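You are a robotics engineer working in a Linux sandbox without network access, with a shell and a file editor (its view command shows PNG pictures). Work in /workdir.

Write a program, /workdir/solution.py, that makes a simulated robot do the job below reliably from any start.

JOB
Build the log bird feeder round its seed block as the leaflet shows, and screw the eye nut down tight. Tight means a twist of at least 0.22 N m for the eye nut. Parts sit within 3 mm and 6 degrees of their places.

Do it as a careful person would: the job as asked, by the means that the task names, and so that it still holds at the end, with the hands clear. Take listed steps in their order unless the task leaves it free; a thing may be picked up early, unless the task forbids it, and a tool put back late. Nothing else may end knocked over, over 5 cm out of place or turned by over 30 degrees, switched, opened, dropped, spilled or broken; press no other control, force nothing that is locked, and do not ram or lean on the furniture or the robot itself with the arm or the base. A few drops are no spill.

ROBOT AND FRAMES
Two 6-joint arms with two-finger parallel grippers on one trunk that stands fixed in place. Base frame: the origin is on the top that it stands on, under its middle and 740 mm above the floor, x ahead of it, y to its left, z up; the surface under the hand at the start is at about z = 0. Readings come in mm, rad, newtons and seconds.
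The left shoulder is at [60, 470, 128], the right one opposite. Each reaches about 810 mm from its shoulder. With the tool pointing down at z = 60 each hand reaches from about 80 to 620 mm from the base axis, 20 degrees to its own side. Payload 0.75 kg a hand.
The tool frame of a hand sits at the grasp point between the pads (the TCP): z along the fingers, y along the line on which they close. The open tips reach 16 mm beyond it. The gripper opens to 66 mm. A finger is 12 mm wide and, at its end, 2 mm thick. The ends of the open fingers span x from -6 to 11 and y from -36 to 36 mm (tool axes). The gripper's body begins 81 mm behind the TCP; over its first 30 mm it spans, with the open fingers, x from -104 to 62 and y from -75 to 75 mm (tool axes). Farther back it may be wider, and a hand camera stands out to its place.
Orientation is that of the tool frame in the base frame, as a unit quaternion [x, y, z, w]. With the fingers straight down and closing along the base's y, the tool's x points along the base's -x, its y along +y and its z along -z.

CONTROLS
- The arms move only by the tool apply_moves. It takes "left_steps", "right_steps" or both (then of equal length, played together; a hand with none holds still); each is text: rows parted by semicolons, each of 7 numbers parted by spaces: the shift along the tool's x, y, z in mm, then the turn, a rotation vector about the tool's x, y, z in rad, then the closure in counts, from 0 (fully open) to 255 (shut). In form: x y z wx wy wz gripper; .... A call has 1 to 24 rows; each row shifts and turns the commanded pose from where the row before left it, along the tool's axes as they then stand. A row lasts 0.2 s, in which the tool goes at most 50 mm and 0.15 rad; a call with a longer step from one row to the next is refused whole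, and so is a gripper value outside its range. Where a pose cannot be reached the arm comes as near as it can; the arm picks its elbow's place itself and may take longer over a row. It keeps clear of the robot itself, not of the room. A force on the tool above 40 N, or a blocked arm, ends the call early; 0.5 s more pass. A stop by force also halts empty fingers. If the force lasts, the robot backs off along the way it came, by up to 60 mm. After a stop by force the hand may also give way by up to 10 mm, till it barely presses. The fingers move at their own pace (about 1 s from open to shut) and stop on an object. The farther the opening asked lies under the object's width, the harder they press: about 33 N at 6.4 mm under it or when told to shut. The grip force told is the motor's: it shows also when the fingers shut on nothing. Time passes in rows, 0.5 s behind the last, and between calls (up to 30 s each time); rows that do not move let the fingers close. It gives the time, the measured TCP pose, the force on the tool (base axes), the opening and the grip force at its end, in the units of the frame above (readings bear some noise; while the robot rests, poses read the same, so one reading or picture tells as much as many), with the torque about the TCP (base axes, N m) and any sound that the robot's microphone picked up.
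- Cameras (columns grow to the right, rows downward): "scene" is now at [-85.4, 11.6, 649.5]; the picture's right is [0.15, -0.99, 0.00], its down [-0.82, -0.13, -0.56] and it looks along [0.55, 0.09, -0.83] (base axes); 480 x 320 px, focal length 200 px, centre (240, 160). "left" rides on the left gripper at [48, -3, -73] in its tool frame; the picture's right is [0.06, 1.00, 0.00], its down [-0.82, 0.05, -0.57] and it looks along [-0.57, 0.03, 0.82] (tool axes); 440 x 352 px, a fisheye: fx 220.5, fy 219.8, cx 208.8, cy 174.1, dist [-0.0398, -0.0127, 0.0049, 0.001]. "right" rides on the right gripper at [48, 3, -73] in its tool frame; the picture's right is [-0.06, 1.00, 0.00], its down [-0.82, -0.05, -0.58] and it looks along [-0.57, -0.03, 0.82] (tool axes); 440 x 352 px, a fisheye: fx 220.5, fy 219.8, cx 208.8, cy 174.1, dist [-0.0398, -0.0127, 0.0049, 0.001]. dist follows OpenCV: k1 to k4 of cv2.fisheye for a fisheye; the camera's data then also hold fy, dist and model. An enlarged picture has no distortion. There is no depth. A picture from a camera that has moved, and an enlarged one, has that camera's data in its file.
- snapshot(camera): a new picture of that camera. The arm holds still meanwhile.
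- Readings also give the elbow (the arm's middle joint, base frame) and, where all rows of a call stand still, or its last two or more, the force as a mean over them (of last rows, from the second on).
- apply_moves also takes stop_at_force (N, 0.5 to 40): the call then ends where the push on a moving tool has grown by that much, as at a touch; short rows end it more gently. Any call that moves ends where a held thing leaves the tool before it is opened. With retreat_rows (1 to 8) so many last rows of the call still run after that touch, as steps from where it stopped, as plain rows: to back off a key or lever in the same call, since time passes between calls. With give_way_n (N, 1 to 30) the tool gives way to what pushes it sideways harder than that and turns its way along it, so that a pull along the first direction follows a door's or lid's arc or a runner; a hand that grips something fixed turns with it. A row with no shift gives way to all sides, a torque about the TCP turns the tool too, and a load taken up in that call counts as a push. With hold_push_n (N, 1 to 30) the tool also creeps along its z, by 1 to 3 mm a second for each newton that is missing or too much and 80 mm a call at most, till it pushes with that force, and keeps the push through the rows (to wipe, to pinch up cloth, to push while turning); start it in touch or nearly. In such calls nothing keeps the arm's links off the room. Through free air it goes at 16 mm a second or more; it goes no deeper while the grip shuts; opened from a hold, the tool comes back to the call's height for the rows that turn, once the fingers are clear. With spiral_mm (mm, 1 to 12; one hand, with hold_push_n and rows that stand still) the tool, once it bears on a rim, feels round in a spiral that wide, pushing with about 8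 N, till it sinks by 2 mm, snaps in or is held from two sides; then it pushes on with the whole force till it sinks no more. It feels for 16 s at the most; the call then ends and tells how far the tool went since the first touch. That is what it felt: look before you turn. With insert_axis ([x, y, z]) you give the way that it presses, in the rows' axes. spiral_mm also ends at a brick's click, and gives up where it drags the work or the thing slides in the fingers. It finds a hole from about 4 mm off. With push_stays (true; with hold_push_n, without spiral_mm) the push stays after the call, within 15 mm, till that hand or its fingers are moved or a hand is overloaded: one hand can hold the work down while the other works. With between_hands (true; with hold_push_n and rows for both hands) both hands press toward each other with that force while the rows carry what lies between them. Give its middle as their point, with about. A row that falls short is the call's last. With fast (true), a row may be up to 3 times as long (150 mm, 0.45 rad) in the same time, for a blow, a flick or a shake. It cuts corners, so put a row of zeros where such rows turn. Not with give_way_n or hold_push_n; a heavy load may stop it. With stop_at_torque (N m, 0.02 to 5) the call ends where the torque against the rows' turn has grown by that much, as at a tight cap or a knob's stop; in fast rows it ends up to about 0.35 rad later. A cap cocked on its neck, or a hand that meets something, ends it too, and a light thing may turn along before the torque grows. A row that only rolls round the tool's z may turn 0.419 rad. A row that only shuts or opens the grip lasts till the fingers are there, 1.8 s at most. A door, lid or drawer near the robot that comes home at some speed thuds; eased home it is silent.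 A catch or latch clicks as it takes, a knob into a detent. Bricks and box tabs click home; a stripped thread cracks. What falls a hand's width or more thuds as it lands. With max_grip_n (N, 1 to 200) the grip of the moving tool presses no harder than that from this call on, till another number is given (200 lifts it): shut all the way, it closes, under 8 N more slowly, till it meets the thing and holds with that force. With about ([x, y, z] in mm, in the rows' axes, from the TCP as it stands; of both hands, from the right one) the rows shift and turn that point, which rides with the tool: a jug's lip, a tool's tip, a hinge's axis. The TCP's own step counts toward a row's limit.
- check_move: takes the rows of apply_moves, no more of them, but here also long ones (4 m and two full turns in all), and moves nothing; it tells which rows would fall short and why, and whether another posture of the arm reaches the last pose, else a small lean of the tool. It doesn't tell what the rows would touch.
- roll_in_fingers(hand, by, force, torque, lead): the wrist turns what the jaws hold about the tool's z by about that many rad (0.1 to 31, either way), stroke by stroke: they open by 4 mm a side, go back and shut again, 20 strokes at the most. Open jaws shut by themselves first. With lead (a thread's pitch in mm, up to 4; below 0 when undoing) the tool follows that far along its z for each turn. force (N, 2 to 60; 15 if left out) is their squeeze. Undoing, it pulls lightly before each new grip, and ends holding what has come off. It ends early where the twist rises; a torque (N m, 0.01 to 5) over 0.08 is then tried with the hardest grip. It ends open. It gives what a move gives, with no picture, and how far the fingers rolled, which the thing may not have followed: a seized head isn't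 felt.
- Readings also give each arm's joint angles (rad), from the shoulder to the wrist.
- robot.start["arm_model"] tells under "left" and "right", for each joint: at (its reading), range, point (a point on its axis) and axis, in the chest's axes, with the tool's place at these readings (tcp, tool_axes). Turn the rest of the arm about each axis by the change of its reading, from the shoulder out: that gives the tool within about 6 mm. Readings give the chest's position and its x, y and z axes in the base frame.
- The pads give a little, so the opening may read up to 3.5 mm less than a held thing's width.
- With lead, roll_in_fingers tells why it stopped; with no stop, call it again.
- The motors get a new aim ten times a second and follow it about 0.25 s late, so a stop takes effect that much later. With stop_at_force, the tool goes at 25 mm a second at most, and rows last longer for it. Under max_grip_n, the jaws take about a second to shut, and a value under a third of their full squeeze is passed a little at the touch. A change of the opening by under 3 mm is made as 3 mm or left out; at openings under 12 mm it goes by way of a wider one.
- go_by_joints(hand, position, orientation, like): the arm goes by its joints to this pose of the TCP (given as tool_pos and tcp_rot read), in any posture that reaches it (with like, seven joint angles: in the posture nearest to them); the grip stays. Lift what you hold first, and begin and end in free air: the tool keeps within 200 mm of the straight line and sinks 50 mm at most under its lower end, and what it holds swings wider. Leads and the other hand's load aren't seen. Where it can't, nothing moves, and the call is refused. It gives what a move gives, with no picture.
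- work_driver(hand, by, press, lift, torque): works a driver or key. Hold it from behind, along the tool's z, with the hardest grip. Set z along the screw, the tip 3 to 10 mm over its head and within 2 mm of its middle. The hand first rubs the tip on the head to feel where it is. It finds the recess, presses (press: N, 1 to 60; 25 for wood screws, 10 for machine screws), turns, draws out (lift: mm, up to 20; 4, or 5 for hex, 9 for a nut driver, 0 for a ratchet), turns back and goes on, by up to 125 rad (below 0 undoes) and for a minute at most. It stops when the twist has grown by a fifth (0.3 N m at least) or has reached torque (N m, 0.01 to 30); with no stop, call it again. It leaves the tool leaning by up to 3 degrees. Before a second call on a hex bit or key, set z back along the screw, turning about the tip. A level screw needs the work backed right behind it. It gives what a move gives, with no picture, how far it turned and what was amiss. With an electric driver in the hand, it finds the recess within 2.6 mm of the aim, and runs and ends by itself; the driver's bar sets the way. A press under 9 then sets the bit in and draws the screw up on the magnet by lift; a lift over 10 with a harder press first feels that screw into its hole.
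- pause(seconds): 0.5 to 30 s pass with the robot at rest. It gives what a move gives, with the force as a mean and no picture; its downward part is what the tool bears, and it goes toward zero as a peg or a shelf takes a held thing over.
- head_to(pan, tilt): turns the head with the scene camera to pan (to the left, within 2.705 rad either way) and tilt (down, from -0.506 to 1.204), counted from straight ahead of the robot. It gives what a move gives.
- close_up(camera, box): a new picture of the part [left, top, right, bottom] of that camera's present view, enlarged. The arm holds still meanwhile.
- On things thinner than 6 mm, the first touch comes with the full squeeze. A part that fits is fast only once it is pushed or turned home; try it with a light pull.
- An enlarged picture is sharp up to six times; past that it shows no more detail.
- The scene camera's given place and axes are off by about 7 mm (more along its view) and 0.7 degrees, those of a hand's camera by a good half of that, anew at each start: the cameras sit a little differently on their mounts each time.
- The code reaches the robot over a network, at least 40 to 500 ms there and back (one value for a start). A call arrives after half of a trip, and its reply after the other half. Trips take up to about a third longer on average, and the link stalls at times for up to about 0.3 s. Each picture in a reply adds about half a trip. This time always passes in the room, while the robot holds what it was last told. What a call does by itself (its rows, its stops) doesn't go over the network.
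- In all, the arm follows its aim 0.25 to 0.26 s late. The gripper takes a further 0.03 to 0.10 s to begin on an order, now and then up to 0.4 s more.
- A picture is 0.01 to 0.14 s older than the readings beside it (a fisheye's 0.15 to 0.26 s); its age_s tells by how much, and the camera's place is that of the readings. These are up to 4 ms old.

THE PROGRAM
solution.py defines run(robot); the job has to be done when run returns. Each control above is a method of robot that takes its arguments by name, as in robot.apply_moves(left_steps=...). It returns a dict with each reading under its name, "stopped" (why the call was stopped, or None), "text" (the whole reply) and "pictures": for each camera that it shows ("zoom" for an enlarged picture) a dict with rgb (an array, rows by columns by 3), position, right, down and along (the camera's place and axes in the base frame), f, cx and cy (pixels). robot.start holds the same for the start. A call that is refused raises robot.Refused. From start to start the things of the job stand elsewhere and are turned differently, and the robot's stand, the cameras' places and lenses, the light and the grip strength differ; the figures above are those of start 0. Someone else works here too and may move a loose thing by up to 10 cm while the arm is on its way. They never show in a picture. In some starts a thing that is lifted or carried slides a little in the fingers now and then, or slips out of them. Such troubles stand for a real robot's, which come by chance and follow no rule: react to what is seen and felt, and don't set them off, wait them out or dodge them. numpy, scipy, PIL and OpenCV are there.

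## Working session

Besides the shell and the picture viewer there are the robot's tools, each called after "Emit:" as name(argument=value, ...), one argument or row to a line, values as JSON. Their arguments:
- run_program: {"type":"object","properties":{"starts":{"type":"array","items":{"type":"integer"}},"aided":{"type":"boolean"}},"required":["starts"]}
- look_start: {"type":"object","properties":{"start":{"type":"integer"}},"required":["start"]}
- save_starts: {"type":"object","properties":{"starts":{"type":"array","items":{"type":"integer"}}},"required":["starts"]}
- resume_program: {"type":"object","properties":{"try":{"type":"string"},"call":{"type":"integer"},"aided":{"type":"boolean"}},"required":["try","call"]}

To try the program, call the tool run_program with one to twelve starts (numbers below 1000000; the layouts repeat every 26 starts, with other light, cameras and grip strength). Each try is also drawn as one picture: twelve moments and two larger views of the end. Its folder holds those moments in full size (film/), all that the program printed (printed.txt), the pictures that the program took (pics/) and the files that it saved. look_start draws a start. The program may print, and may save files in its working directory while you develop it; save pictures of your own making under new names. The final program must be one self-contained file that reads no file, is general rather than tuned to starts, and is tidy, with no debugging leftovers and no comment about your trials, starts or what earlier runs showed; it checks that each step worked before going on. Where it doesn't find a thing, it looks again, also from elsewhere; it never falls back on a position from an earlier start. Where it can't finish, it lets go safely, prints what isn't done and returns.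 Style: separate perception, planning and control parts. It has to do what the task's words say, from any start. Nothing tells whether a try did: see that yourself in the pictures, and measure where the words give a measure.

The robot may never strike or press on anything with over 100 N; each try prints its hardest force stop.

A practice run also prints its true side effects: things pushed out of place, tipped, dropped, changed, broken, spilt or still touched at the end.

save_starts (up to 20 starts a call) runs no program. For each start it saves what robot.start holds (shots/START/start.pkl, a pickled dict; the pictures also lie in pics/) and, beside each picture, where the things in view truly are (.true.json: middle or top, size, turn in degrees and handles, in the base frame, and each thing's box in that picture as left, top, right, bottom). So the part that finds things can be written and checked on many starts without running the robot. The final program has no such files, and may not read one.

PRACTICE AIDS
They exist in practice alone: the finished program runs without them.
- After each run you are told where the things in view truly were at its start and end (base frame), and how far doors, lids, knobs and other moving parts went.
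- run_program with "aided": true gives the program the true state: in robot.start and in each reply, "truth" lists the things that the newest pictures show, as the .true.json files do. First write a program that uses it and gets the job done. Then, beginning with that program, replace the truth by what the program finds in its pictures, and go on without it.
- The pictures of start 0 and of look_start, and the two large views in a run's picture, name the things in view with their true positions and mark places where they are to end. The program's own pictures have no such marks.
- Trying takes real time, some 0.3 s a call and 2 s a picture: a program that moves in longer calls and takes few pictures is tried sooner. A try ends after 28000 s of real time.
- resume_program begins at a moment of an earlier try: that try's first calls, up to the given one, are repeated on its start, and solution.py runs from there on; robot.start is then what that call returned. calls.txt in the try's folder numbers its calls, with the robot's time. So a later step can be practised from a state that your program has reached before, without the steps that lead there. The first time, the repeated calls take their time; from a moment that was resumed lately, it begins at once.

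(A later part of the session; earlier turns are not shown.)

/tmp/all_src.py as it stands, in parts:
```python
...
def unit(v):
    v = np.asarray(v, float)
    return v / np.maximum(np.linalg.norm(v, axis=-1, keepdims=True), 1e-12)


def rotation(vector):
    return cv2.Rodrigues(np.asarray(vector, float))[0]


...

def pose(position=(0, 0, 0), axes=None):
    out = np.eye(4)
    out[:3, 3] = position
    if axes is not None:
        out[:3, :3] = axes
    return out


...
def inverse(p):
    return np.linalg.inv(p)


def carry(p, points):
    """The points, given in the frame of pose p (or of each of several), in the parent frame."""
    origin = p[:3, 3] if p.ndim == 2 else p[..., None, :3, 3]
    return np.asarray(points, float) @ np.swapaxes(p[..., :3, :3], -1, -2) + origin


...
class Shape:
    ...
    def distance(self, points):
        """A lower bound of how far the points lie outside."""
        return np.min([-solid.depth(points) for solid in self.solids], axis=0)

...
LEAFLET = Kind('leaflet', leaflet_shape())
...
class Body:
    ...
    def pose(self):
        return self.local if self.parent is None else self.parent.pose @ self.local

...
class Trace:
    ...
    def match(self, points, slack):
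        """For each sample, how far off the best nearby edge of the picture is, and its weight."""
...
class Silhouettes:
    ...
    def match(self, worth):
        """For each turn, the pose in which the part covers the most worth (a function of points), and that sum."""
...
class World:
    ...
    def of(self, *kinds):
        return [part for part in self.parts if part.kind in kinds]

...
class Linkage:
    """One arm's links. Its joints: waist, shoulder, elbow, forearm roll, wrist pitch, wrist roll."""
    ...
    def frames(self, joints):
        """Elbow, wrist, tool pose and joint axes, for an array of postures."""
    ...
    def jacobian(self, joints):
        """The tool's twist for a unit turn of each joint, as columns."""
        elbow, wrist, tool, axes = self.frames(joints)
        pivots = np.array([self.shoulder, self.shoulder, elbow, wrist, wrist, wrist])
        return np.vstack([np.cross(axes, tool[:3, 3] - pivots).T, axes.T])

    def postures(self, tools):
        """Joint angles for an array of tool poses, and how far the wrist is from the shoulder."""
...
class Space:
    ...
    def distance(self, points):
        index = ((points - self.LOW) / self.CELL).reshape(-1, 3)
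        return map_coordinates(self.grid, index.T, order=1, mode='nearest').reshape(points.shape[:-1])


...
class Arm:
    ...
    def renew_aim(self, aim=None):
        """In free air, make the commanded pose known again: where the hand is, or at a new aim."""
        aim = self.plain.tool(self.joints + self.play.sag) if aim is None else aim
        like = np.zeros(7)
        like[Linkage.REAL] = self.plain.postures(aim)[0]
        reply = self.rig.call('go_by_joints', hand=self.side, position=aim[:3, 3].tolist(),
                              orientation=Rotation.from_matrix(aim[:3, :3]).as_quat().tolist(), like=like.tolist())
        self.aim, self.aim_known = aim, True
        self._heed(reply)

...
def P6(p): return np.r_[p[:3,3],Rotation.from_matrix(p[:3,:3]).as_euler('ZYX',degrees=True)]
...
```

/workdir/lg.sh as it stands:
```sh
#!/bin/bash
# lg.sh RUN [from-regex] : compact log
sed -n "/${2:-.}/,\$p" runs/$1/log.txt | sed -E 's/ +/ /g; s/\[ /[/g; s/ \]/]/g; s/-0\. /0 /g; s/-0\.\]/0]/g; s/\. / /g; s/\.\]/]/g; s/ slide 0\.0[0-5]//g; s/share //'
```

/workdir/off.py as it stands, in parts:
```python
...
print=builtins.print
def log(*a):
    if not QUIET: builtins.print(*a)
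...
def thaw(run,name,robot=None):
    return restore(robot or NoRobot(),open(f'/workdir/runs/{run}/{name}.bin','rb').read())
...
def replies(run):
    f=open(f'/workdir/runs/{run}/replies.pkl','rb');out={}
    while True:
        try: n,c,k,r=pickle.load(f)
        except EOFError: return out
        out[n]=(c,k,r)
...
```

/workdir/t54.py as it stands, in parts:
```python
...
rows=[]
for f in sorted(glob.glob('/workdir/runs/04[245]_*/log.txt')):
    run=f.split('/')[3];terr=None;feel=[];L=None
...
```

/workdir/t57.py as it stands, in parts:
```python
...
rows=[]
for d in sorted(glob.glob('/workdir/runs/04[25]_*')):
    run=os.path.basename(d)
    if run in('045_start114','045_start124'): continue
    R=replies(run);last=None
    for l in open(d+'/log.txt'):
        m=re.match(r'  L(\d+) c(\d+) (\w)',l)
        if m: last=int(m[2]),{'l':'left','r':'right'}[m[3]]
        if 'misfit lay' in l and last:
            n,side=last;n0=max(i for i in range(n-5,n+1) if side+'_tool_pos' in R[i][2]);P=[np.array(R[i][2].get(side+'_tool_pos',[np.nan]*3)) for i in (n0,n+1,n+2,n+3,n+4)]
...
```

```bash
cd /workdir; grep -E 'PRINT|^stroke|!!' runs/045_start119/log.txt | sed -E 's/ +/ /g' | cut -c1-230
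```

```text
PRINT c623 Trouble: the eye nut does not go over the rod
PRINT c653 Trouble: the fingers have not closed on the eye nut
stroke [-0.19, -0.39, -0.21, -0.14] z 205.7 floor [485.9 0.2 -79.4] [([478.0, 5.0, 103.0], 100.0)]
stroke [-0.19, -0.24, -0.05, 0.0] z 206.1 floor [485.8 0.8 -81.1] [([480.0, 5.0, 103.0], 99.0)]
stroke [-0.22, -0.32, -0.25, -0.16] z 205.4 floor [486.6 0.4 -81.2] [([481.0, 7.0, 103.0], 99.0)]
stroke [-0.15, -0.32, -0.07, 0.0] z 205.7 floor [488.8 1.7 -82.1] [([483.0, 5.0, 103.0], 98.0)]
stroke [-0.17, -0.34, -0.21, -0.13] z 204.9 floor [487.5 -0. -82.6] [([484.0, 6.0, 103.0], 98.0)]
 !! 846 apply_moves None | 
PRINT c848 Trouble: the right arm has fallen short
stroke [-0.29, -0.08, -0.03, -0.21, 0.08, -0.04, -0.04] z 204.3 floor [476.7 -35.7 -88.8] [([472.0, -29.0, 103.0], 92.0)]
PRINT c897 Trouble: the right arm has fallen short
stroke [-0.17, -0.08, -0.03, -0.04, -0.01, 0.1, -0.02, -0.01] z 203.4 floor [478.2 -36.3 -90.2] [([474.0, -30.0, 103.0], 90.0)]
stroke [0.0, -0.01, 0.03, -0.04] z 204.2 floor [480. -35.2 -90.3] [([474.0, -31.0, 103.0], 90.0)]
stroke [0.02, -0.04, 0.04] z 203.3 floor [477.7 -36.6 -90.9] [([474.0, -30.0, 103.0], 90.0)]
PRINT c989 Trouble: the right arm has fallen short
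stroke [-0.03, -0.02, -0.02, 0.0, -0.04, -0.08, 0.02, -0.03, -0.02, 0.02, 0.0] z 201.8 floor [431.7 -73. -82. ] [([426.0, -72.0, 103.0], 100.0)]
stroke [0.03, -0.02] z 202.4 floor [430.7 -71.9 -82.4] [([426.0, -71.0, 103.0], 99.0)]
stroke [-0.16, -0.09, 0.04, -0.06, -0.05, 0.0] z 201.4 floor [434.5 -74.5 -83.7] [([429.0, -73.0, 103.0], 97.0)]
stroke [-0.0, -0.07] z 201.8 floor [433.7 -73. -84.7] [([429.0, -73.0, 103.0], 97.0)]
stroke [-0.12, -0.03, -0.06, -0.03, -0.04, 0.02] z 200.8 floor [434.1 -73.8 -84.5] [([429.0, -73.0, 103.0], 97.0)]
stroke [0.02, -0.01] z 201.2 floor [432.1 -73.8 -84.5] [([428.0, -74.0, 103.0], 97.0)]
stroke [-0.02, -0.03, -0.04, -0.05, -0.01, -0.01] z 200.5 floor [433. -74.7 -84.4] [([428.0, -75.0, 103.0], 97.0)]
stroke [0.05, -0.05] z 200.7 floor [431.4 -73.4 -84.6] [([427.0, -74.0, 103.0], 97.0)]
stroke [0.01, 0.01, -0.07, -0.03, -0.02, 0.01] z 200.0 floor [431.9 -74.7 -84.3] [([427.0, -75.0, 103.0], 97.0)]
stroke [0.01, -0.07] z 200.1 floor [429.8 -74.1 -84.4] [([425.0, -75.0, 103.0], 97.0)]
stroke [-0.01, -0.02, -0.04, 0.0, 0.03, 0.06] z 199.3 floor [428.7 -74.2 -84.5] [([424.0, -74.0, 103.0], 97.0)]
stroke [0.17, 0.17, 0.15] z 200.4 floor [425.7 -73.4 -84.8] [([422.0, -75.0, 103.0], 96.0)]
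stroke [0.26, 0.39, 0.38] z 199.4 floor [424.2 -69.5 -88.9] [([420.0, -69.0, 103.0], 92.0)]
PRINT c1262 The feeder is built and the eye nut is tight.
PRINT c1262 t 2171 real 3736
```

```bash
cd /workdir; cat calls.py; python3 calls.py 045_start119 826 850 q; echo; python3 calls.py 045_start119 890 899 q;  echo; python3 calls.py 045_start119 980 992 q
```

```text
import pickle,sys,numpy as np
f=open(f'/workdir/runs/{sys.argv[1]}/replies.pkl','rb');a,b=int(sys.argv[2]),int(sys.argv[3])
while 1:
    try:n,c,k,r=pickle.load(f)
    except EOFError:break
    if a<=n<=b:
        s='left' if 'left_steps' in k or k.get('hand')=='left' else 'right'
        if c in('snapshot','close_up'): print(n,c,k['camera']);continue
        print(n,c[:5],s[0],len(k.get(s+'_steps','').split(';')),r.get(s+'_tool_pos'),r.get(s+'_opening'),'F',np.round(r.get(s+'_contact_force',0)),'q',np.round(np.array(r.get(s+'_joint angles'))[[0,1,3,4,5,6]],2) if len(sys.argv)>4 else '',(r.get('stopped') or '')[:70],[l for l in r['text'].split('\n') if 'heard' in l.lower()] or '')
826 apply l 7 [484.9, 42.0, 255.0] 21.8 F [ 19. -12.   4.] q [ 0.56  0.51  1.02  0.84  1.14 -1.19]  
827 apply l 20 [287.0, 484.6, 297.0] 21.8 F [7. 0. 5.] q [-0.06 -0.43  1.76 -0.01  1.77 -0.06]  
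828 apply r 2 [285.4, -478.6, 292.6] 18.8 F [2. 1. 1.] q [ 0.03 -0.42  1.77 -0.08  1.79 -0.  ]  
829 apply r 21 [480.1, -28.0, 225.6] 18.8 F [-14. -11.  -4.] q [ 0.6   0.57  0.99  0.79  1.14 -1.2 ]  
830 snapshot right
831 close_up right
832 apply r 7 [468.5, -21.7, 249.5] 18.8 F [16. 11.  4.] q [ 0.7   0.38  1.24  0.63  0.78 -0.91]  
833 snapshot right
834 close_up right
835 apply r 6 [474.3, -2.6, 228.8] 18.8 F [-11. -11.  -4.] q [ 0.74  0.43  1.23  0.56  0.7  -0.8 ]  
836 apply r 2 [473.4, -0.9, 232.2] 18.8 F [16. 13.  2.] q [ 0.74  0.42  1.23  0.56  0.68 -0.81]  
837 apply r 4 [476.9, 9.8, 221.2] 18.8 F [-11. -12.  -3.] q [ 0.75  0.47  1.2   0.55  0.67 -0.8 ]  
838 apply r 2 [477.9, 10.1, 225.2] 18.8 F [-0. -2. -6.] q [ 0.75  0.47  1.19  0.54  0.68 -0.79]  
839 apply r 2 [476.7, 10.2, 224.7] 18.8 F [15. 14.  2.] q [ 0.75  0.46  1.2   0.55  0.67 -0.79]  
840 apply r 3 [477.1, 9.6, 225.6] 3.3 F [15. 13.  2.] q [ 0.75  0.46  1.2   0.56  0.67 -0.8 ]  
841 apply r 2 [476.4, 10.2, 225.4] 3.3 F [14. 12.  9.] q [ 0.75  0.45  1.24  0.6   0.62 -0.84]  
842 apply r 11 [477.9, 11.3, 231.2] 3.3 F [6. 6. 1.] q [ 0.89  0.4   1.31 -0.24  0.44  0.18]  
843 apply r 9 [479.7, 12.7, 239.7] 3.3 F [ -6. -12.   5.] q [ 1.02  0.49  1.16 -0.86  0.75  0.98]  
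844 apply r 8 [478.8, 12.2, 244.2] 3.3 F [ -6. -14.   4.] q [ 1.1   0.72  0.77 -0.98  1.21  1.2 ]  
845 apply r 9 [462.3, -21.3, 245.8] 3.6 F [ 9. 14. 22.] q [ 1.14  0.91  0.41 -1.08  1.63  1.33]  
846 apply r 2 [462.3, -23.0, 246.5] 3.3 F [ 0. -6.  8.] q [ 1.13  0.95  0.33 -1.08  1.66  1.3 ]  
847 apply r 2 [459.4, -22.9, 227.5] 22.4 F [-2. -7.  0.] q [ 1.13  1.01  0.24 -1.05  1.71  1.27]  
848 apply r 7 [427.9, -15.4, 242.3] 22.4 F [ 9. 21.  2.] q [ 1.18  0.92  0.36 -1.04  1.74  1.32]  
849 go_by r 1 [428.1, -15.6, 243.5] 22.4 F [-0.  3. -1.] q [ 1.18  0.93  0.34 -1.04  1.74  1.31]  
850 apply r 22 [289.9, -481.9, 297.1] 22.4 F [ 8. -1.  6.] q [ 0.02 -0.41  1.75 -0.08  1.79 -0.02]  

890 apply r 7 [467.5, -23.4, 222.5] 5.9 F [14. 12.  8.] q [ 0.72  0.38  1.3   0.55  0.72 -0.86]  
891 apply r 9 [469.5, -23.1, 227.5] 5.9 F [12. 12.  6.] q [ 0.84  0.33  1.38 -0.06  0.53 -0.04]  
892 apply r 9 [472.5, -22.5, 234.8] 5.9 F [ -6. -11.   4.] q [ 0.96  0.38  1.3  -0.67  0.72  0.77]  
893 apply r 7 [473.2, -21.9, 239.7] 5.9 F [ -4. -10.   4.] q [ 1.05  0.53  1.05 -0.89  1.09  1.17]  
894 apply r 9 [469.8, -25.8, 241.6] 5.9 F [ -3. -12.   5.] q [ 1.1   0.81  0.55 -0.95  1.54  1.29]  
895 apply r 2 [469.6, -26.7, 234.5] 5.9 F [ -8. -18.  -8.] q [ 1.09  0.92  0.34 -0.92  1.65  1.18]  
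896 apply r 2 [470.0, -26.9, 235.3] 22.1 F [1. 2. 0.] q [ 1.09  0.93  0.33 -0.93  1.65  1.17]  
897 apply r 8 [438.1, -20.7, 259.5] 22.1 F [ 9. 16.  1.] q [ 1.14  0.89  0.3  -0.93  1.72  1.17]  
898 go_by r 1 [437.4, -20.9, 263.7] 22.1 F [ -4. -10.  -2.] q [ 1.14  0.9   0.27 -0.93  1.73  1.15]  
899 apply r 24 [293.9, -482.6, 294.6] 22.1 F [9. 2. 6.] q [ 0.01 -0.39  1.74 -0.08  1.78 -0.02]  

980 apply r 3 [469.5, -28.6, 221.3] 5.9 F [-12. -12.   1.] q [ 0.73  0.37  1.3   0.45  0.73 -0.74]  
981 apply r 2 [470.5, -25.0, 219.6] 6.3 F [ 4.  1. 14.] q [ 0.73  0.37  1.33  0.49  0.68 -0.78]  
982 apply r 10 [471.1, -25.9, 224.8] 6.3 F [7. 6. 0.] q [ 0.85  0.32  1.4  -0.18  0.52  0.1 ]  
983 apply r 9 [473.4, -24.5, 231.9] 6.3 F [-4. -9.  5.] q [ 0.97  0.39  1.29 -0.72  0.76  0.85]  
984 apply r 7 [473.7, -24.1, 236.6] 6.3 F [ -6. -12.   5.] q [ 1.06  0.55  1.02 -0.89  1.14  1.19]  
985 apply r 10 [466.3, -29.2, 238.1] 6.3 F [ -2. -10.   6.] q [ 1.1   0.84  0.5  -0.96  1.59  1.31]  
986 apply r 9 [434.2, -66.5, 238.8] 6.3 F [-0. -0. 23.] q [ 1.12  0.85  0.49 -1.01  1.86  1.57]  
987 apply r 2 [433.6, -67.5, 234.3] 6.3 F [-4. -4.  8.] q [ 1.12  0.95  0.3  -1.02  1.94  1.47]  
988 apply r 2 [443.6, -77.8, 221.5] 22.4 F [-2. -5.  2.] q [ 1.09  0.98  0.28 -1.01  1.96  1.45]  
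989 apply r 7 [412.0, -70.6, 244.5] 23.1 F [ 3.  5. -2.] q [ 1.14  0.91  0.32 -1.    2.    1.47]  
990 go_by r 1 [411.1, -69.9, 247.3] 22.4 F [-1.  1.  2.] q [ 1.14  0.93  0.26 -1.    2.02  1.45]  
991 apply r 21 [292.9, -479.5, 293.6] 22.4 F [9. 1. 8.] q [ 0.03 -0.4   1.75 -0.08  1.79 -0.01]  
992 close_up scene
```

```bash
cd /workdir; cat > t58.py <<'E'
import os;os.environ['QUIET']='1'
from off import *
run=sys.argv[1];R=replies(run);a,b=int(sys.argv[2]),int(sys.argv[3]);side=sys.argv[4]
cp=max(int(os.path.basename(p)[3:-4]) for p in glob.glob(f'/workdir/runs/{run}/cp_*.bin') if int(os.path.basename(p)[3:-4])<a)
J,_=thaw(run,'cp_%d'%cp);arm=J.rig.arms[side=='right'];aim=arm.aim
np.set_printoptions(precision=2)
print(arm.drift.state[:12],arm.play.state.T)
for n in range(cp+1,b+1):
    c,k,r=R[n]
    if c=='go_by_joints' and k['hand']==side: aim=pose(k['position'],Rotation.from_quat(k['orientation']).as_matrix())
    for row in k.get(side+'_steps','').split(';') if side+'_steps' in k else ():
        v=np.array(row.split(),float);aim=aim@pose(v[:3],rotation(v[3:6]))
        if n>=a and len(sys.argv)>5: print('     ',aim[:3,3],*arm.plain.postures(aim))
    if n>=a and side+'_steps' in k:
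        print(n,aim[:3,3],*arm.plain.postures(aim),'read',r[side+'_tool_pos'],np.array(r[side+'_joint angles'])[Linkage.REAL]);print('   ',[l for l in r['text'].split('\n') if not l.startswith(('left','right','t:','chest','head p','truth'))])
E
python3 t58.py 045_start119 843 847 right; python3 t58.py 045_start119 845 845 right v;  python3 t58.py 045_start119 985 987 right
```

```text
[-0.03  0.    0.01  0.08 -0.02  0.01  1.6  -6.05  1.3   0.   -0.01 -0.  ] [[-0.01 -0.01  0.    0.   -0.   -0.01]
 [ 0.01  0.02  0.01  0.    0.    0.  ]]
843 [479.3    9.54 235.93] [ 1.01  0.48  1.18 -0.85  0.75  0.99] 534.8030858560547 read [479.7, 12.7, 239.7] [ 1.02  0.49  1.16 -0.86  0.75  0.98]
    []
844 [477.8    7.87 239.87] [ 1.1   0.71  0.79 -0.98  1.22  1.24] 579.3094370027405 read [478.8, 12.2, 244.2] [ 1.1   0.72  0.77 -0.98  1.21  1.2 ]
    []
845 [458.38 -26.26 225.87] [ 1.13  0.89  0.5  -1.05  1.64  1.4 ] 599.0226133539863 read [462.3, -21.3, 245.8] [ 1.14  0.91  0.41 -1.08  1.63  1.33]
    []
846 [458.38 -26.26 245.87] [ 1.13  1.    0.2  -1.06  1.73  1.24] 605.9415855210792 read [462.3, -23.0, 246.5] [ 1.13  0.95  0.33 -1.08  1.66  1.3 ]
    []
847 [458.38 -26.26 245.87] [ 1.13  1.    0.2  -1.06  1.73  1.24] 605.9415855210792 read [459.4, -22.9, 227.5] [ 1.13  1.01  0.24 -1.05  1.71  1.27]
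    []
[-0.03  0.    0.01  0.08 -0.02  0.01  1.6  -6.05  1.3   0.   -0.01 -0.  ] [[-0.01 -0.01  0.    0.   -0.   -0.01]
 [ 0.01  0.02  0.01  0.    0.    0.  ]]
      [477.17  11.63 236.44] [ 1.1   0.71  0.81 -0.99  1.2   1.25] 577.8263604657141
      [477.07   9.54 238.01] [ 1.11  0.74  0.74 -0.98  1.26  1.24] 583.8014491325156
      [476.56   7.97 238.85] [ 1.11  0.79  0.64 -0.98  1.33  1.23] 590.9242181717248
      [476.37   6.08 239.76] [ 1.12  0.83  0.56 -0.99  1.39  1.23] 595.7743780786616
      [475.13   3.9  238.88] [ 1.12  0.86  0.52 -1.    1.43  1.23] 598.2699272525991
      [469.52  -5.64 234.38] [ 1.13  0.87  0.51 -1.02  1.5   1.3 ] 598.740620010696
      [462.08 -19.36 228.68] [ 1.13  0.88  0.5  -1.04  1.59  1.37] 598.9312762881074
      [458.38 -26.26 225.87] [ 1.13  0.89  0.5  -1.05  1.64  1.4 ] 599.0226133539863
      [458.38 -26.26 225.87] [ 1.13  0.89  0.5  -1.05  1.64  1.4 ] 599.0226133539863
845 [458.38 -26.26 225.87] [ 1.13  0.89  0.5  -1.05  1.64  1.4 ] 599.0226133539863 read [462.3, -21.3, 245.8] [ 1.14  0.91  0.41 -1.08  1.63  1.33]
    []
[-0.03  0.    0.01  0.08 -0.02  0.01  1.57 -6.09  1.45  0.   -0.01 -0.  ] [[ 0.    0.   -0.    0.   -0.    0.01]
 [ 0.    0.01  0.01  0.    0.    0.  ]]
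985 [466.97 -33.51 226.01] [ 1.09  0.85  0.51 -0.94  1.61  1.32] 598.4252598838762 read [466.3, -29.2, 238.1] [ 1.1   0.84  0.5  -0.96  1.59  1.31]
    []
986 [444.1  -78.4  206.79] [ 1.08  0.89  0.5  -0.96  1.88  1.58] 599.0456168096425 read [434.2, -66.5, 238.8] [ 1.12  0.85  0.49 -1.01  1.85  1.57]
    []
987 [444.1  -78.4  226.79] [ 1.08  1.    0.22 -1.02  1.97  1.43] 605.9063505024369 read [433.6, -67.5, 234.3] [ 1.11  0.95  0.3  -1.02  1.94  1.47]
    []
```

```bash
cd /workdir; ./lg.sh 045_start119 '^CP 532' | sed '/^CP 721/,$d' | grep -v 'misfit align' | cut -c1-210 | head -90
```

```text
CP 532 stage 1 try 1 t 902 real 1217
explore eye nut [625.3 314.7 18.5] left [611.1 339.4 96.6 119.9 14.4 179.9]
 L102 c536 l 0.78/432 hand [-0.1 -0.2 -0.3 -0.1 0.1 0] fl [0 0 0] 
 L103 c539 l 0.70/1779 0.65/1047 hand [1 1 -1 -0.2 0.2 -0.1] tgt [0.3 2 1.1 -1.9 4.1 0.1] fl [0 0 0] T none BEST [0 0 0.1 0 0 0] 0.66
 -> [(array([606.1, 323.9, 22.3, -116.7, -0.8, -101.1]), np.True_)]
take eye nut cost 12.5 left [606.1 323.9 22.3 -116.7 -0.8 -101.1] [612.3 320.9 31.7 153.3 4.9 -179.2] w 18.0
 L104 c543 l 0.70/1599 0.62/1051 hand [0 0 -0.2 0 0.1 0] tgt [-0.2 -0.7 0.2 0.5 -0.2 -0.2] fl [0.4 -0.4 -0.2] T none 
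 grip left 17.2 23.4
hand-over [343.6 165.4 149.1 -142.5 -46.1 -90.2] cost 8.3 w 7.0
 L105 c550 l 0.64/1183 0.63/282 hand [0.1 -0.6 1 0.2 0.1 -0.2] held [-0.2 -1.2 -0.2 -0.5 -0.3 -0.9] fl [0.3 0 0.2] T none BEST [-0.1 0.1 0.3 0.4 0.1 0.3] 0.61
 L106 c557 r 0.70/3724 0.64/1298 hand [0.1 -0.4 1.1 -0.2 0.2 0.2] tgt [0.2 0.6 -1.4 0.3 -1.7 -0.3] fl [1.3 -3.1 -0.1] T none BEST [0 0 0 0.1 -0.2 0] 0.64
 L107 c562 r 0.70/3874 0.64/1346 hand [-0.5 0.4 0.7 0.1 -0.2 0.1] tgt [0.7 -0.4 0 0 -0.3 -0.2] fl [-0.2 -1 -0.1] T none BEST [0 0 0 0 0 0] 0.63
 grip right 5.0 23.6
watch [477.8 137.3 289.6 -168.8 -4.4 -141.4]
 L108 c577 r 0.65/6036 0.84/498 hand [0.4 -0.6 -0.7 0.1 -0.1 -0.2] held [1.3 -0.2 -1.9 -0.8 1.5 -0.1] fl [-0.6 3.9 0.1] T none 
 L109 c582 r 0.65/6331 0.54/307 0.68/1003 hand [-1 1.3 1.4 -0.2 -0.1 0] held [-0.5 -0.1 0 -0.1 0.1 0.5] tgt [0 -0.7 0 0 0 0] fl [0 -0.7 0] Terr [0 0 -0.1] yaw 0 tilt 0/0 BEST [0 0 0 -0.1 0 0] 0.68
 L110 c586 r 0.67/6116 0.70/300 0.70/1004 hand [0.2 0.5 0.3 -0.2 0 0] held [-0.1 0.1 0.1 -0.1 0.3 -0.1] tgt [0.1 -1.2 0 0 0 -0.1] fl [0.1 -1.2 -0.1] Terr [0 0 -0.1] yaw 0 tilt 0/0 
 sighted [('roof', array([-2.9, 0.5, 190.3, -89.8, -0.2, 0.8])), ('collar', array([-3.4, 0.6, 190.4, 170.1, 1.4, 0.4]))]
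 L111 c592 r 0.68/8163 0.66/1485 hand [-0.2 0.2 0.1 0 0 -0.1] held [0 -0.1 0.1 0.1 0.2 0.3] fl [-0.3 -0.3 0] T none BEST [0 0 0.1 -0.2 0 0] 0.63
 misfit entries [[-0.4, -0.3, 3.0]]
 dip 8.0 moved [2.5 -1 -2.1]
 dip -14.0 moved [-1.3 -2.1 12.2]
 L112 c602 r 0.69/8143 0.68/1448 hand [-0.5 0 0.1 0 0 0] held [1.1 -0.3 0.3 1.1 3.8 -0.5] fl [0 0.1 0] T none 
 L113 c614 r 0.69/8187 0.70/1413 hand [-0.1 0 0.2 0 0 -0.1] held [2.2 -0.3 0.5 0.8 4.7 -0.1] fl [0 -0.1 0] T none 
 L114 c620 r 0.69/8448 0.68/1429 hand [0.2 0.6 0 -0.1 0 -0.3] held [-0.2 -0.1 0 0.2 0.1 0] fl [-0.1 0.3 -0.1] T none BEST [0 -0.1 0 -0.2 0 0] 0.64
 misfit entries [[-0.0, -0.2, 3.4]]
 dip 8.4 moved [1.2 0.3 -3.3]
 dip -14.0 moved [-3.4 -2.9 15.5]
PRINT c623 Trouble: the eye nut does not go over the rod
CP 623 stage 1 try 2 t 1052 real 1563
survey c 627
rack[516,-274,0,-180,0,0] | loor[494,0,0,-80,0,0] | flet[286,43,0,1,0,0] | tray[519,289,0,-5,0,0]
hand-over [386.6 107.5 181.1 -153.4 -3.1 -29.1] cost 10.7 w 18.0
 L115 c636 r 0.79/1005 0.71/121 hand [-0.7 -0.8 0.5 -0.2 0.1 0] held [-0.1 0 0 -0.1 0.1 0.1] fl [0 -1 0.2] T none 
 L116 c643 l 0.66/5605 0.53/1066 hand [0.2 -7.8 1.7 1.6 0.1 0] tgt [1.4 -1.4 4.7 3.8 -10.4 -4.8] fl [-0.1 -0.7 0] T none BEST [0.7 -0.1 0.1 0.1 -1.4 -0.4] 0.55
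 L117 c648 l 0.68/5869 0.60/1004 hand [-0.5 -1.1 -0.8 0 0.1 0.1] tgt [-0.5 -1.1 0.4 -0.6 -0.2 0.6] fl [-0.3 0.1 0.2] T none BEST [0 -0.1 -0.1 -0.3 -0.1 0.2] 0.62
 grip left 0.0 18.8
PRINT c653 Trouble: the fingers have not closed on the eye nut
CP 653 stage 1 try 3 t 1108 real 1652
survey c 659
rack[516,-274,0,-180,0,0] | loor[494,0,0,-80,0,0] | flet[286,43,0,1,0,0] | tray[519,289,0,-5,0,0]
put down [369.6 -471.7 0 103.1 0 0]
 L118 c667 r 0.50/156 0.51/102 hand [0 -0.5 -0.1 0 0 -0.1] held [-5.1 0.2 1.8 1.5 -12.1 0] fl [0 0 0] T none BEST [-0.6 2.8 -4.2 11.6 2.6 0.1] 0.68
explore eye nut [369.6 -471.7 21.4] right [350 -490.6 98.7 -139.9 15.1 -179.3]
 L119 c673 r 0.54/922 hand [-0.1 0.5 0.1 0.1 0.1 0.1] fl [-0.4 0.6 0.1] 
 L120 c676 r 0.64/1995 0.71/935 hand [0 -0.6 -0.2 0 0 0.1] tgt [-0.6 -0.8 1.2 0.2 0 -0.5] fl [-0.3 0.5 0] T none BEST [0 0 0.1 0 0 0] 0.70
 -> [(array([369.4, -475 , 1.5, 97.6, -0.1, 0.1]), np.True_)]
take eye nut cost 5.1 right [369.4 -475 1.5 97.6 -0.1 0.1] [368.2 -466.1 41.1 97.7 44.9 -179.9] w 7.0
 L121 c680 r 0.64/1093 0.56/800 hand [-0.5 -0.5 -0.4 -0.1 0.1 0.1] tgt [0.6 1.1 -0.8 -0.5 -0.3 0.1] fl [0 0 0] T none 
 grip right 5.9 24.3
watch [474.4 139.3 290.3 -169.4 -3.9 -141.7]
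 L122 c692 r 0.69/6575 0.73/625 hand [-0.6 1.9 3.4 -0.2 0.1 0] held [-0.3 -0.2 0.8 -0.5 0.4 -0.4] fl [1.2 -0.8 0] T none 
 L123 c697 r 0.69/7175 0.37/443 0.82/714 hand [0.2 0.6 -0.4 -0.1 0 0] held [0 0 -0.2 -0.2 0.6 0.3] tgt [-1.5 1.6 0 0 0 0.2] fl [-1.5 1.6 0.2] Terr [0 0 -0.1] yaw 0 tilt 0/0 
 L124 c701 r 0.70/7177 0.37/442 0.80/681 hand [0.1 0.4 0.3 0 0 0] held [0 0 -0.1 0.1 0 0] tgt [0 0.3 0 0 0 0.1] fl [0 0.3 0.1] Terr [0 0 -0.1] yaw 0 tilt 0/0 
 sighted [('roof', array([-0.9, 1.4, 190.7, -89.8, -0.3, 0.9])), ('collar', array([-1.5, 1.3, 190.6, 169.8, 1.2, 0.2]))]
 L125 c707 r 0.68/9214 0.67/1843 hand [-1.1 -0.1 1.6 -0.1 0 -0.1] held [-0.2 0 0.2 0.5 -0.4 0.2] fl [-0.7 -0.4 -0.3] T none BEST [0 0 0 0 0 0] 0.65
 L126 c714 r 0.68/9243 0.67/1848 hand [-0.2 0.5 -0.2 0 0 -0.1] held [-0.1 0 0.1 -0.1 -0.1 -0.1] fl [-0.4 0.4 -0.1] T none BEST [0 0 0 0 0 0] 0.64
 misfit entries [[-0.2, 0.1, 3.3]]
 dip 8.3 moved [0.8 1 -2.4]
 dip -14.0 moved [-3.2 0.7 1.7]
 dip 0.0 moved [-2 -0.1 -0.6]
```

```bash
cd /workdir; for r in runs/04[45]_*; do echo -n "${r:6:2} ${r:14}: "; grep -E "sighted|dip [0-9]|does not go|^CP .* stage [12] try 1 " $r/log.txt | sed -E "s/ +/ /g; s/.*stage ([12]).*/\n   S\1/; s/ dip 0.0.*/OK/; s/ dip [0-9.]+ moved.*/d/; s/.*does not go.*/FAIL/; s/ sighted //; s/array//g; s/'//g; s/\(\[ ?([-0-9. ]+), ([-0-9. ]+), ([-0-9. ]+),[^]]*\]\)/\1,\2,\3/g; s/[][()]//g; s/roof,//; s/collar,/c/" | awk '{printf "%s ",$0}'; echo; done | sed -E 's/ +/ /g' | cut -c1-330
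```

```text
44 101: d d d d S2 
44 104: d d S2 0.2,1.7,189.2 d S1 -0.1,1.1,188.4, c -1.2,0. ,188.5 d OK 
44 107: d d S2 -0.3,-2.1,188. d S1 0.9,-0.9,188. , c 1.9,1. ,188. d OK 0.1,-1.5,188.8, c 0.9,0.6,188.6 d OK 
44 108: d d S2 0.2,0.7,190. d S1 0. ,2. ,189.1, c -0.5,-0.7,188.8 d OK 
44 110: d d S2 -0.2,-0.2,189. d S1 -0.6,-1.3,189.7, c -0.7,0.1,189.6 d OK 
44 86: d d S2 -1.4,0.7,188.6 d S1 -0.5,1.3,188.6, c 0.9,0.1,188.7 d OK 
44 87: d d S2 0.9,-0.2,188.8 d S1 0.6,-0.6,188.8, c -0.2,-0. ,188.8 d OK 
44 91: d d d S2 -1.6,-1. ,190. d S1 -1.2,0.1,189.7, c 0.4,0.2,189.6 d OK 
45 114: d 
45 116: d d S2 0.9,1.3,188.4 d S1 0.6,0.4,188.3, c -0.2,-0.9,188. d OK 
45 118: d d S2 d -1.5,-0.6,187.8 d S1 -0.6,0.1,188.4, c 0.9,0.2,188.5 d OK 
45 119: d d S2 0.8,0.6,189.5 d S1 -2.9,0.5,190.3, c -3.4,0.6,190.4 d d FAIL -0.9,1.4,190.7, c -1.5,1.3,190.6 d OK 
45 120: d d S2 0.3,-1.3,189.6 d S1 0.6,-1. ,188. , c -0.4,-0.4,188.1 d OK 
45 122: d d S2 0.1,1.5,190.1 d S1 -0.9,1.3,189.5, c -0.5,-0.5,189.7 d OK 
45 123: d 
45 124: d 
```

```bash
cd /workdir; cat > t57b.py <<'E'
import os;os.environ['QUIET']='1'
from off import *
import re
J0,_=thaw('045_start119','cp_72');rows=[]
for d in sorted(glob.glob('/workdir/runs/04[25]_*')):
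    run=os.path.basename(d)
    if run in('045_start114','045_start124'): continue
    R=replies(run);last=None
    for l in open(d+'/log.txt'):
        m=re.match(r'  L(\d+) c(\d+) (\w)',l)
        if m: last=int(m[2]),{'l':'left','r':'right'}[m[3]]
        if 'misfit lay' in l and last:
            n,side=last;last=None
            if not all(side+'_tool_pos' in R[n+k][2] for k in (1,2,3)): continue
            P=[np.array(R[n+k][2][side+'_tool_pos']) for k in (1,2,3)];q=[np.array(R[n+k][2][side+'_joint angles'])[Linkage.REAL] for k in (1,2,3)]
            link=J0.rig.arms[side=='right'].plain;Jm=link.jacobian(q[0])[:3]/1000
            rad=unit((P[0]-link.shoulder)*(1,1,0));A=np.array([rad,np.cross(Z,rad)*(1 if side=='left' else -1),Z])
            C=A@Jm@np.diag(1/np.array([43,265,227,10.4,37,10.4]))@Jm.T@Z*1000
            rows.append([A@(P[1]-P[0]),A@(P[2]-P[0]),C,(q[1]-q[0])[:3]*1000,(q[1]-q[0])[3:]*1000])
rows=np.array(rows);np.set_printoptions(precision=2)
print(len(rows),'C',rows[:,2].mean(0),rows[:,2].std(0),'dq',rows[:,3].mean(0),rows[:,4].mean(0))
for k in (0,1):
    ratio=rows[:,2,k]/rows[:,2,2];y=rows[:,0,k];a=np.polyfit(ratio,y,1)
    print('axis',k,'mean',y.mean().round(2),'sd',y.std().round(2),'ratio',ratio.mean().round(2),ratio.std().round(2),'fit',a,'resid',(y-np.polyval(a,ratio)).std().round(2))
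print(np.percentile(rows[:,0,0],[5,25,50,75,95]),np.corrcoef(rows[:,0,0],rows[:,0,2])[0,1])
E
python3 t57b.py
```

```text
201 C [ 0.96 -0.21  2.55] [0.17 0.79 0.56] dq [-0.19 -0.08 10.51] [  2.88 -20.45  -2.14]
axis 0 mean 1.75 sd 0.68 ratio 0.39 0.1 fit [3.06 0.54] resid 0.61
axis 1 mean 0.02 sd 0.65 ratio -0.06 0.3 fit [0.19 0.03] resid 0.64
[0.56 1.34 1.76 2.14 2.8 ] 0.18611920015724154
```

```bash
cd /workdir; cat > t59.py <<'E'
"""least distance of the upper arm (L line, straight line), elbow and forearm from the leaflet, per run"""
import os;os.environ['QUIET']='1'
from off import *
for d in sorted(glob.glob('/workdir/runs/04[245]_*')):
    run=os.path.basename(d);R=replies(run)
    cps=sorted(int(os.path.basename(p)[3:-4]) for p in glob.glob(d+'/cp_*.bin'))
    try: J,_=thaw(run,'cp_%d'%cps[min(3,len(cps)-1)])
    except Exception as e: print(run,'x');continue
    leaf=J.world.of(LEAFLET)
    if not leaf: continue
    leaf=leaf[0];out=[]
    for arm in J.rig.arms:
        N=[n for n in R if arm.side+'_joint angles' in R[n][2]];Q=np.array([np.array(R[n][2][arm.side+'_joint angles'])[Linkage.REAL] for n in N])
        e,w,t,ax=arm.link.frames(Q);s=arm.link.shoulder;u=unit(e-s);side=unit(np.cross(Z,u));a=np.arctan2(60,300)
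        k=s+300*(u*np.cos(a)+np.cross(u,side)*np.sin(a));f=np.linspace(0,1,20)[:,None,None]
        D=lambda P:leaf.shape.distance(carry(inverse(leaf.pose),P.reshape(-1,3))).reshape(P.shape[:-1]).min(axis=0)
        dl,ds,df=D(s+f*(k-s)),D(s+f*(e-s)),D(e+f*(w-e));i=np.argmin(dl)
        if ds.min()<75: out.append('%s c%d L %.0f straight %.0f fore %.0f'%(arm.side[0],N[i],dl.min(),ds.min(),df.min()))
    if out: print(run,P6(leaf.pose)[[0,1,3]],*out)
E
python3 t59.py; python3 calls.py 045_start114 74 80 q
```

```text
042_start101 [305.1  92.9   1.9] l c1650 L 44 straight 13 fore 40
042_start80 [314.2  31.   11.1] l c550 L 70 straight 42 fore 48 r c740 L 98 straight 59 fore 41
042_start85 [260.4 -28.4   3.7] l c695 L 89 straight 50 fore 46 r c160 L 52 straight 33 fore 41
042_start86 [329.1  63.    1.6] l c40 L 55 straight 43 fore 43
042_start87 [287.8  -5.8   4. ] r c139 L 92 straight 54 fore 47
042_start89 [308.8   6.8   8.7] l c1153 L 109 straight 64 fore 57 r c1494 L 78 straight 40 fore 40
042_start91 [328.2 -11.7  -3.6] l c1023 L 81 straight 50 fore 34 r c272 L 77 straight 47 fore 41
042_start95 [270.4 -12.6  -5.6] l c104 L 77 straight 55 fore 48 r c333 L 62 straight 44 fore 52
044_start101 [305.3  93.2   1.9] l c503 L 67 straight 35 fore 59
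044_start104 [282.7 -34.1   4.7] r c829 L 69 straight 29 fore 44
044_start107 [290.3  -2.    9.1] l c97 L 96 straight 66 fore 67 r c1136 L 76 straight 43 fore 42
044_start108 [300.7  47.8  -4.1] l c809 L 66 straight 34 fore 44
044_start110 [302.8 139.8   3.2] l c1113 L 32 straight 20 fore 44
044_start86 [329.1  63.    1.7] l c44 L 59 straight 30 fore 36
044_start87 [291.   -5.3   4. ] l c742 L 106 straight 62 fore 55 r c767 L 59 straight 24 fore 26
044_start91 [328.4 -12.4  -3.7] r c233 L 93 straight 57 fore 45
045_start114 [289.6  49.6  -6. ] l c77 L 34 straight 11 fore 47 r c324 L 106 straight 69 fore 10
045_start116 [323.6 -40.1  10.6] r c756 L 55 straight 32 fore 38
045_start118 [297.1   2.9  -5. ] l c732 L 98 straight 60 fore 45 r c1130 L 89 straight 48 fore 40
045_start119 [286.2  42.6   0.5] l c142 L 33 straight 21 fore 50 r c847 L 80 straight 52 fore 33
045_start120 [258.1 -10.   -0.9] l c83 L 64 straight 43 fore 49 r c290 L 82 straight 47 fore 47
045_start122 [285.   28.4   8.7] l c87 L 74 straight 58 fore 71 r c912 L 74 straight 31 fore 26
045_start123 [ 311.6 -140.6   -7.3] r c201 L 24 straight 5 fore 43
74 apply l 2 [383.7, -86.0, 54.2] 34.2 F [ 4. -2.  1.] q [ 0.93  0.84  0.94  0.46  0.96 -0.8 ]  
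75 apply l 3 [381.6, -84.5, 50.5] 34.2 F [1. 1. 4.] q [ 0.93  0.84  0.94  0.46  0.96 -0.8 ]  
76 apply l 2 [380.4, -85.9, 52.8] 34.2 F [-14.  22.   2.] q [ 0.93  0.84  0.94  0.46  0.97 -0.8 ]  
77 apply l 5 [382.4, -88.7, 41.9] 34.2 F [ 14. -21.  -4.] q [ 0.94  0.87  0.92  0.46  0.96 -0.8 ] stopped in row 4 (left hand): the arm was blocked; the commanded pose  
78 apply l 7 [383.1, -78.4, 66.8] 34.2 F [ 15. -20.  -3.] q [ 0.92  0.81  0.96  0.46  0.98 -0.8 ]  
79 apply l 6 [383.6, -66.2, 91.4] 34.2 F [ 12. -17.  -3.] q [ 0.91  0.74  1.    0.46  1.   -0.81]  
80 go_by l 1 [377.6, -69.2, 89.4] 34.2 F [ 1. -1. -0.] q [ 0.92  0.74  1.01  0.46  1.   -0.81]  
```

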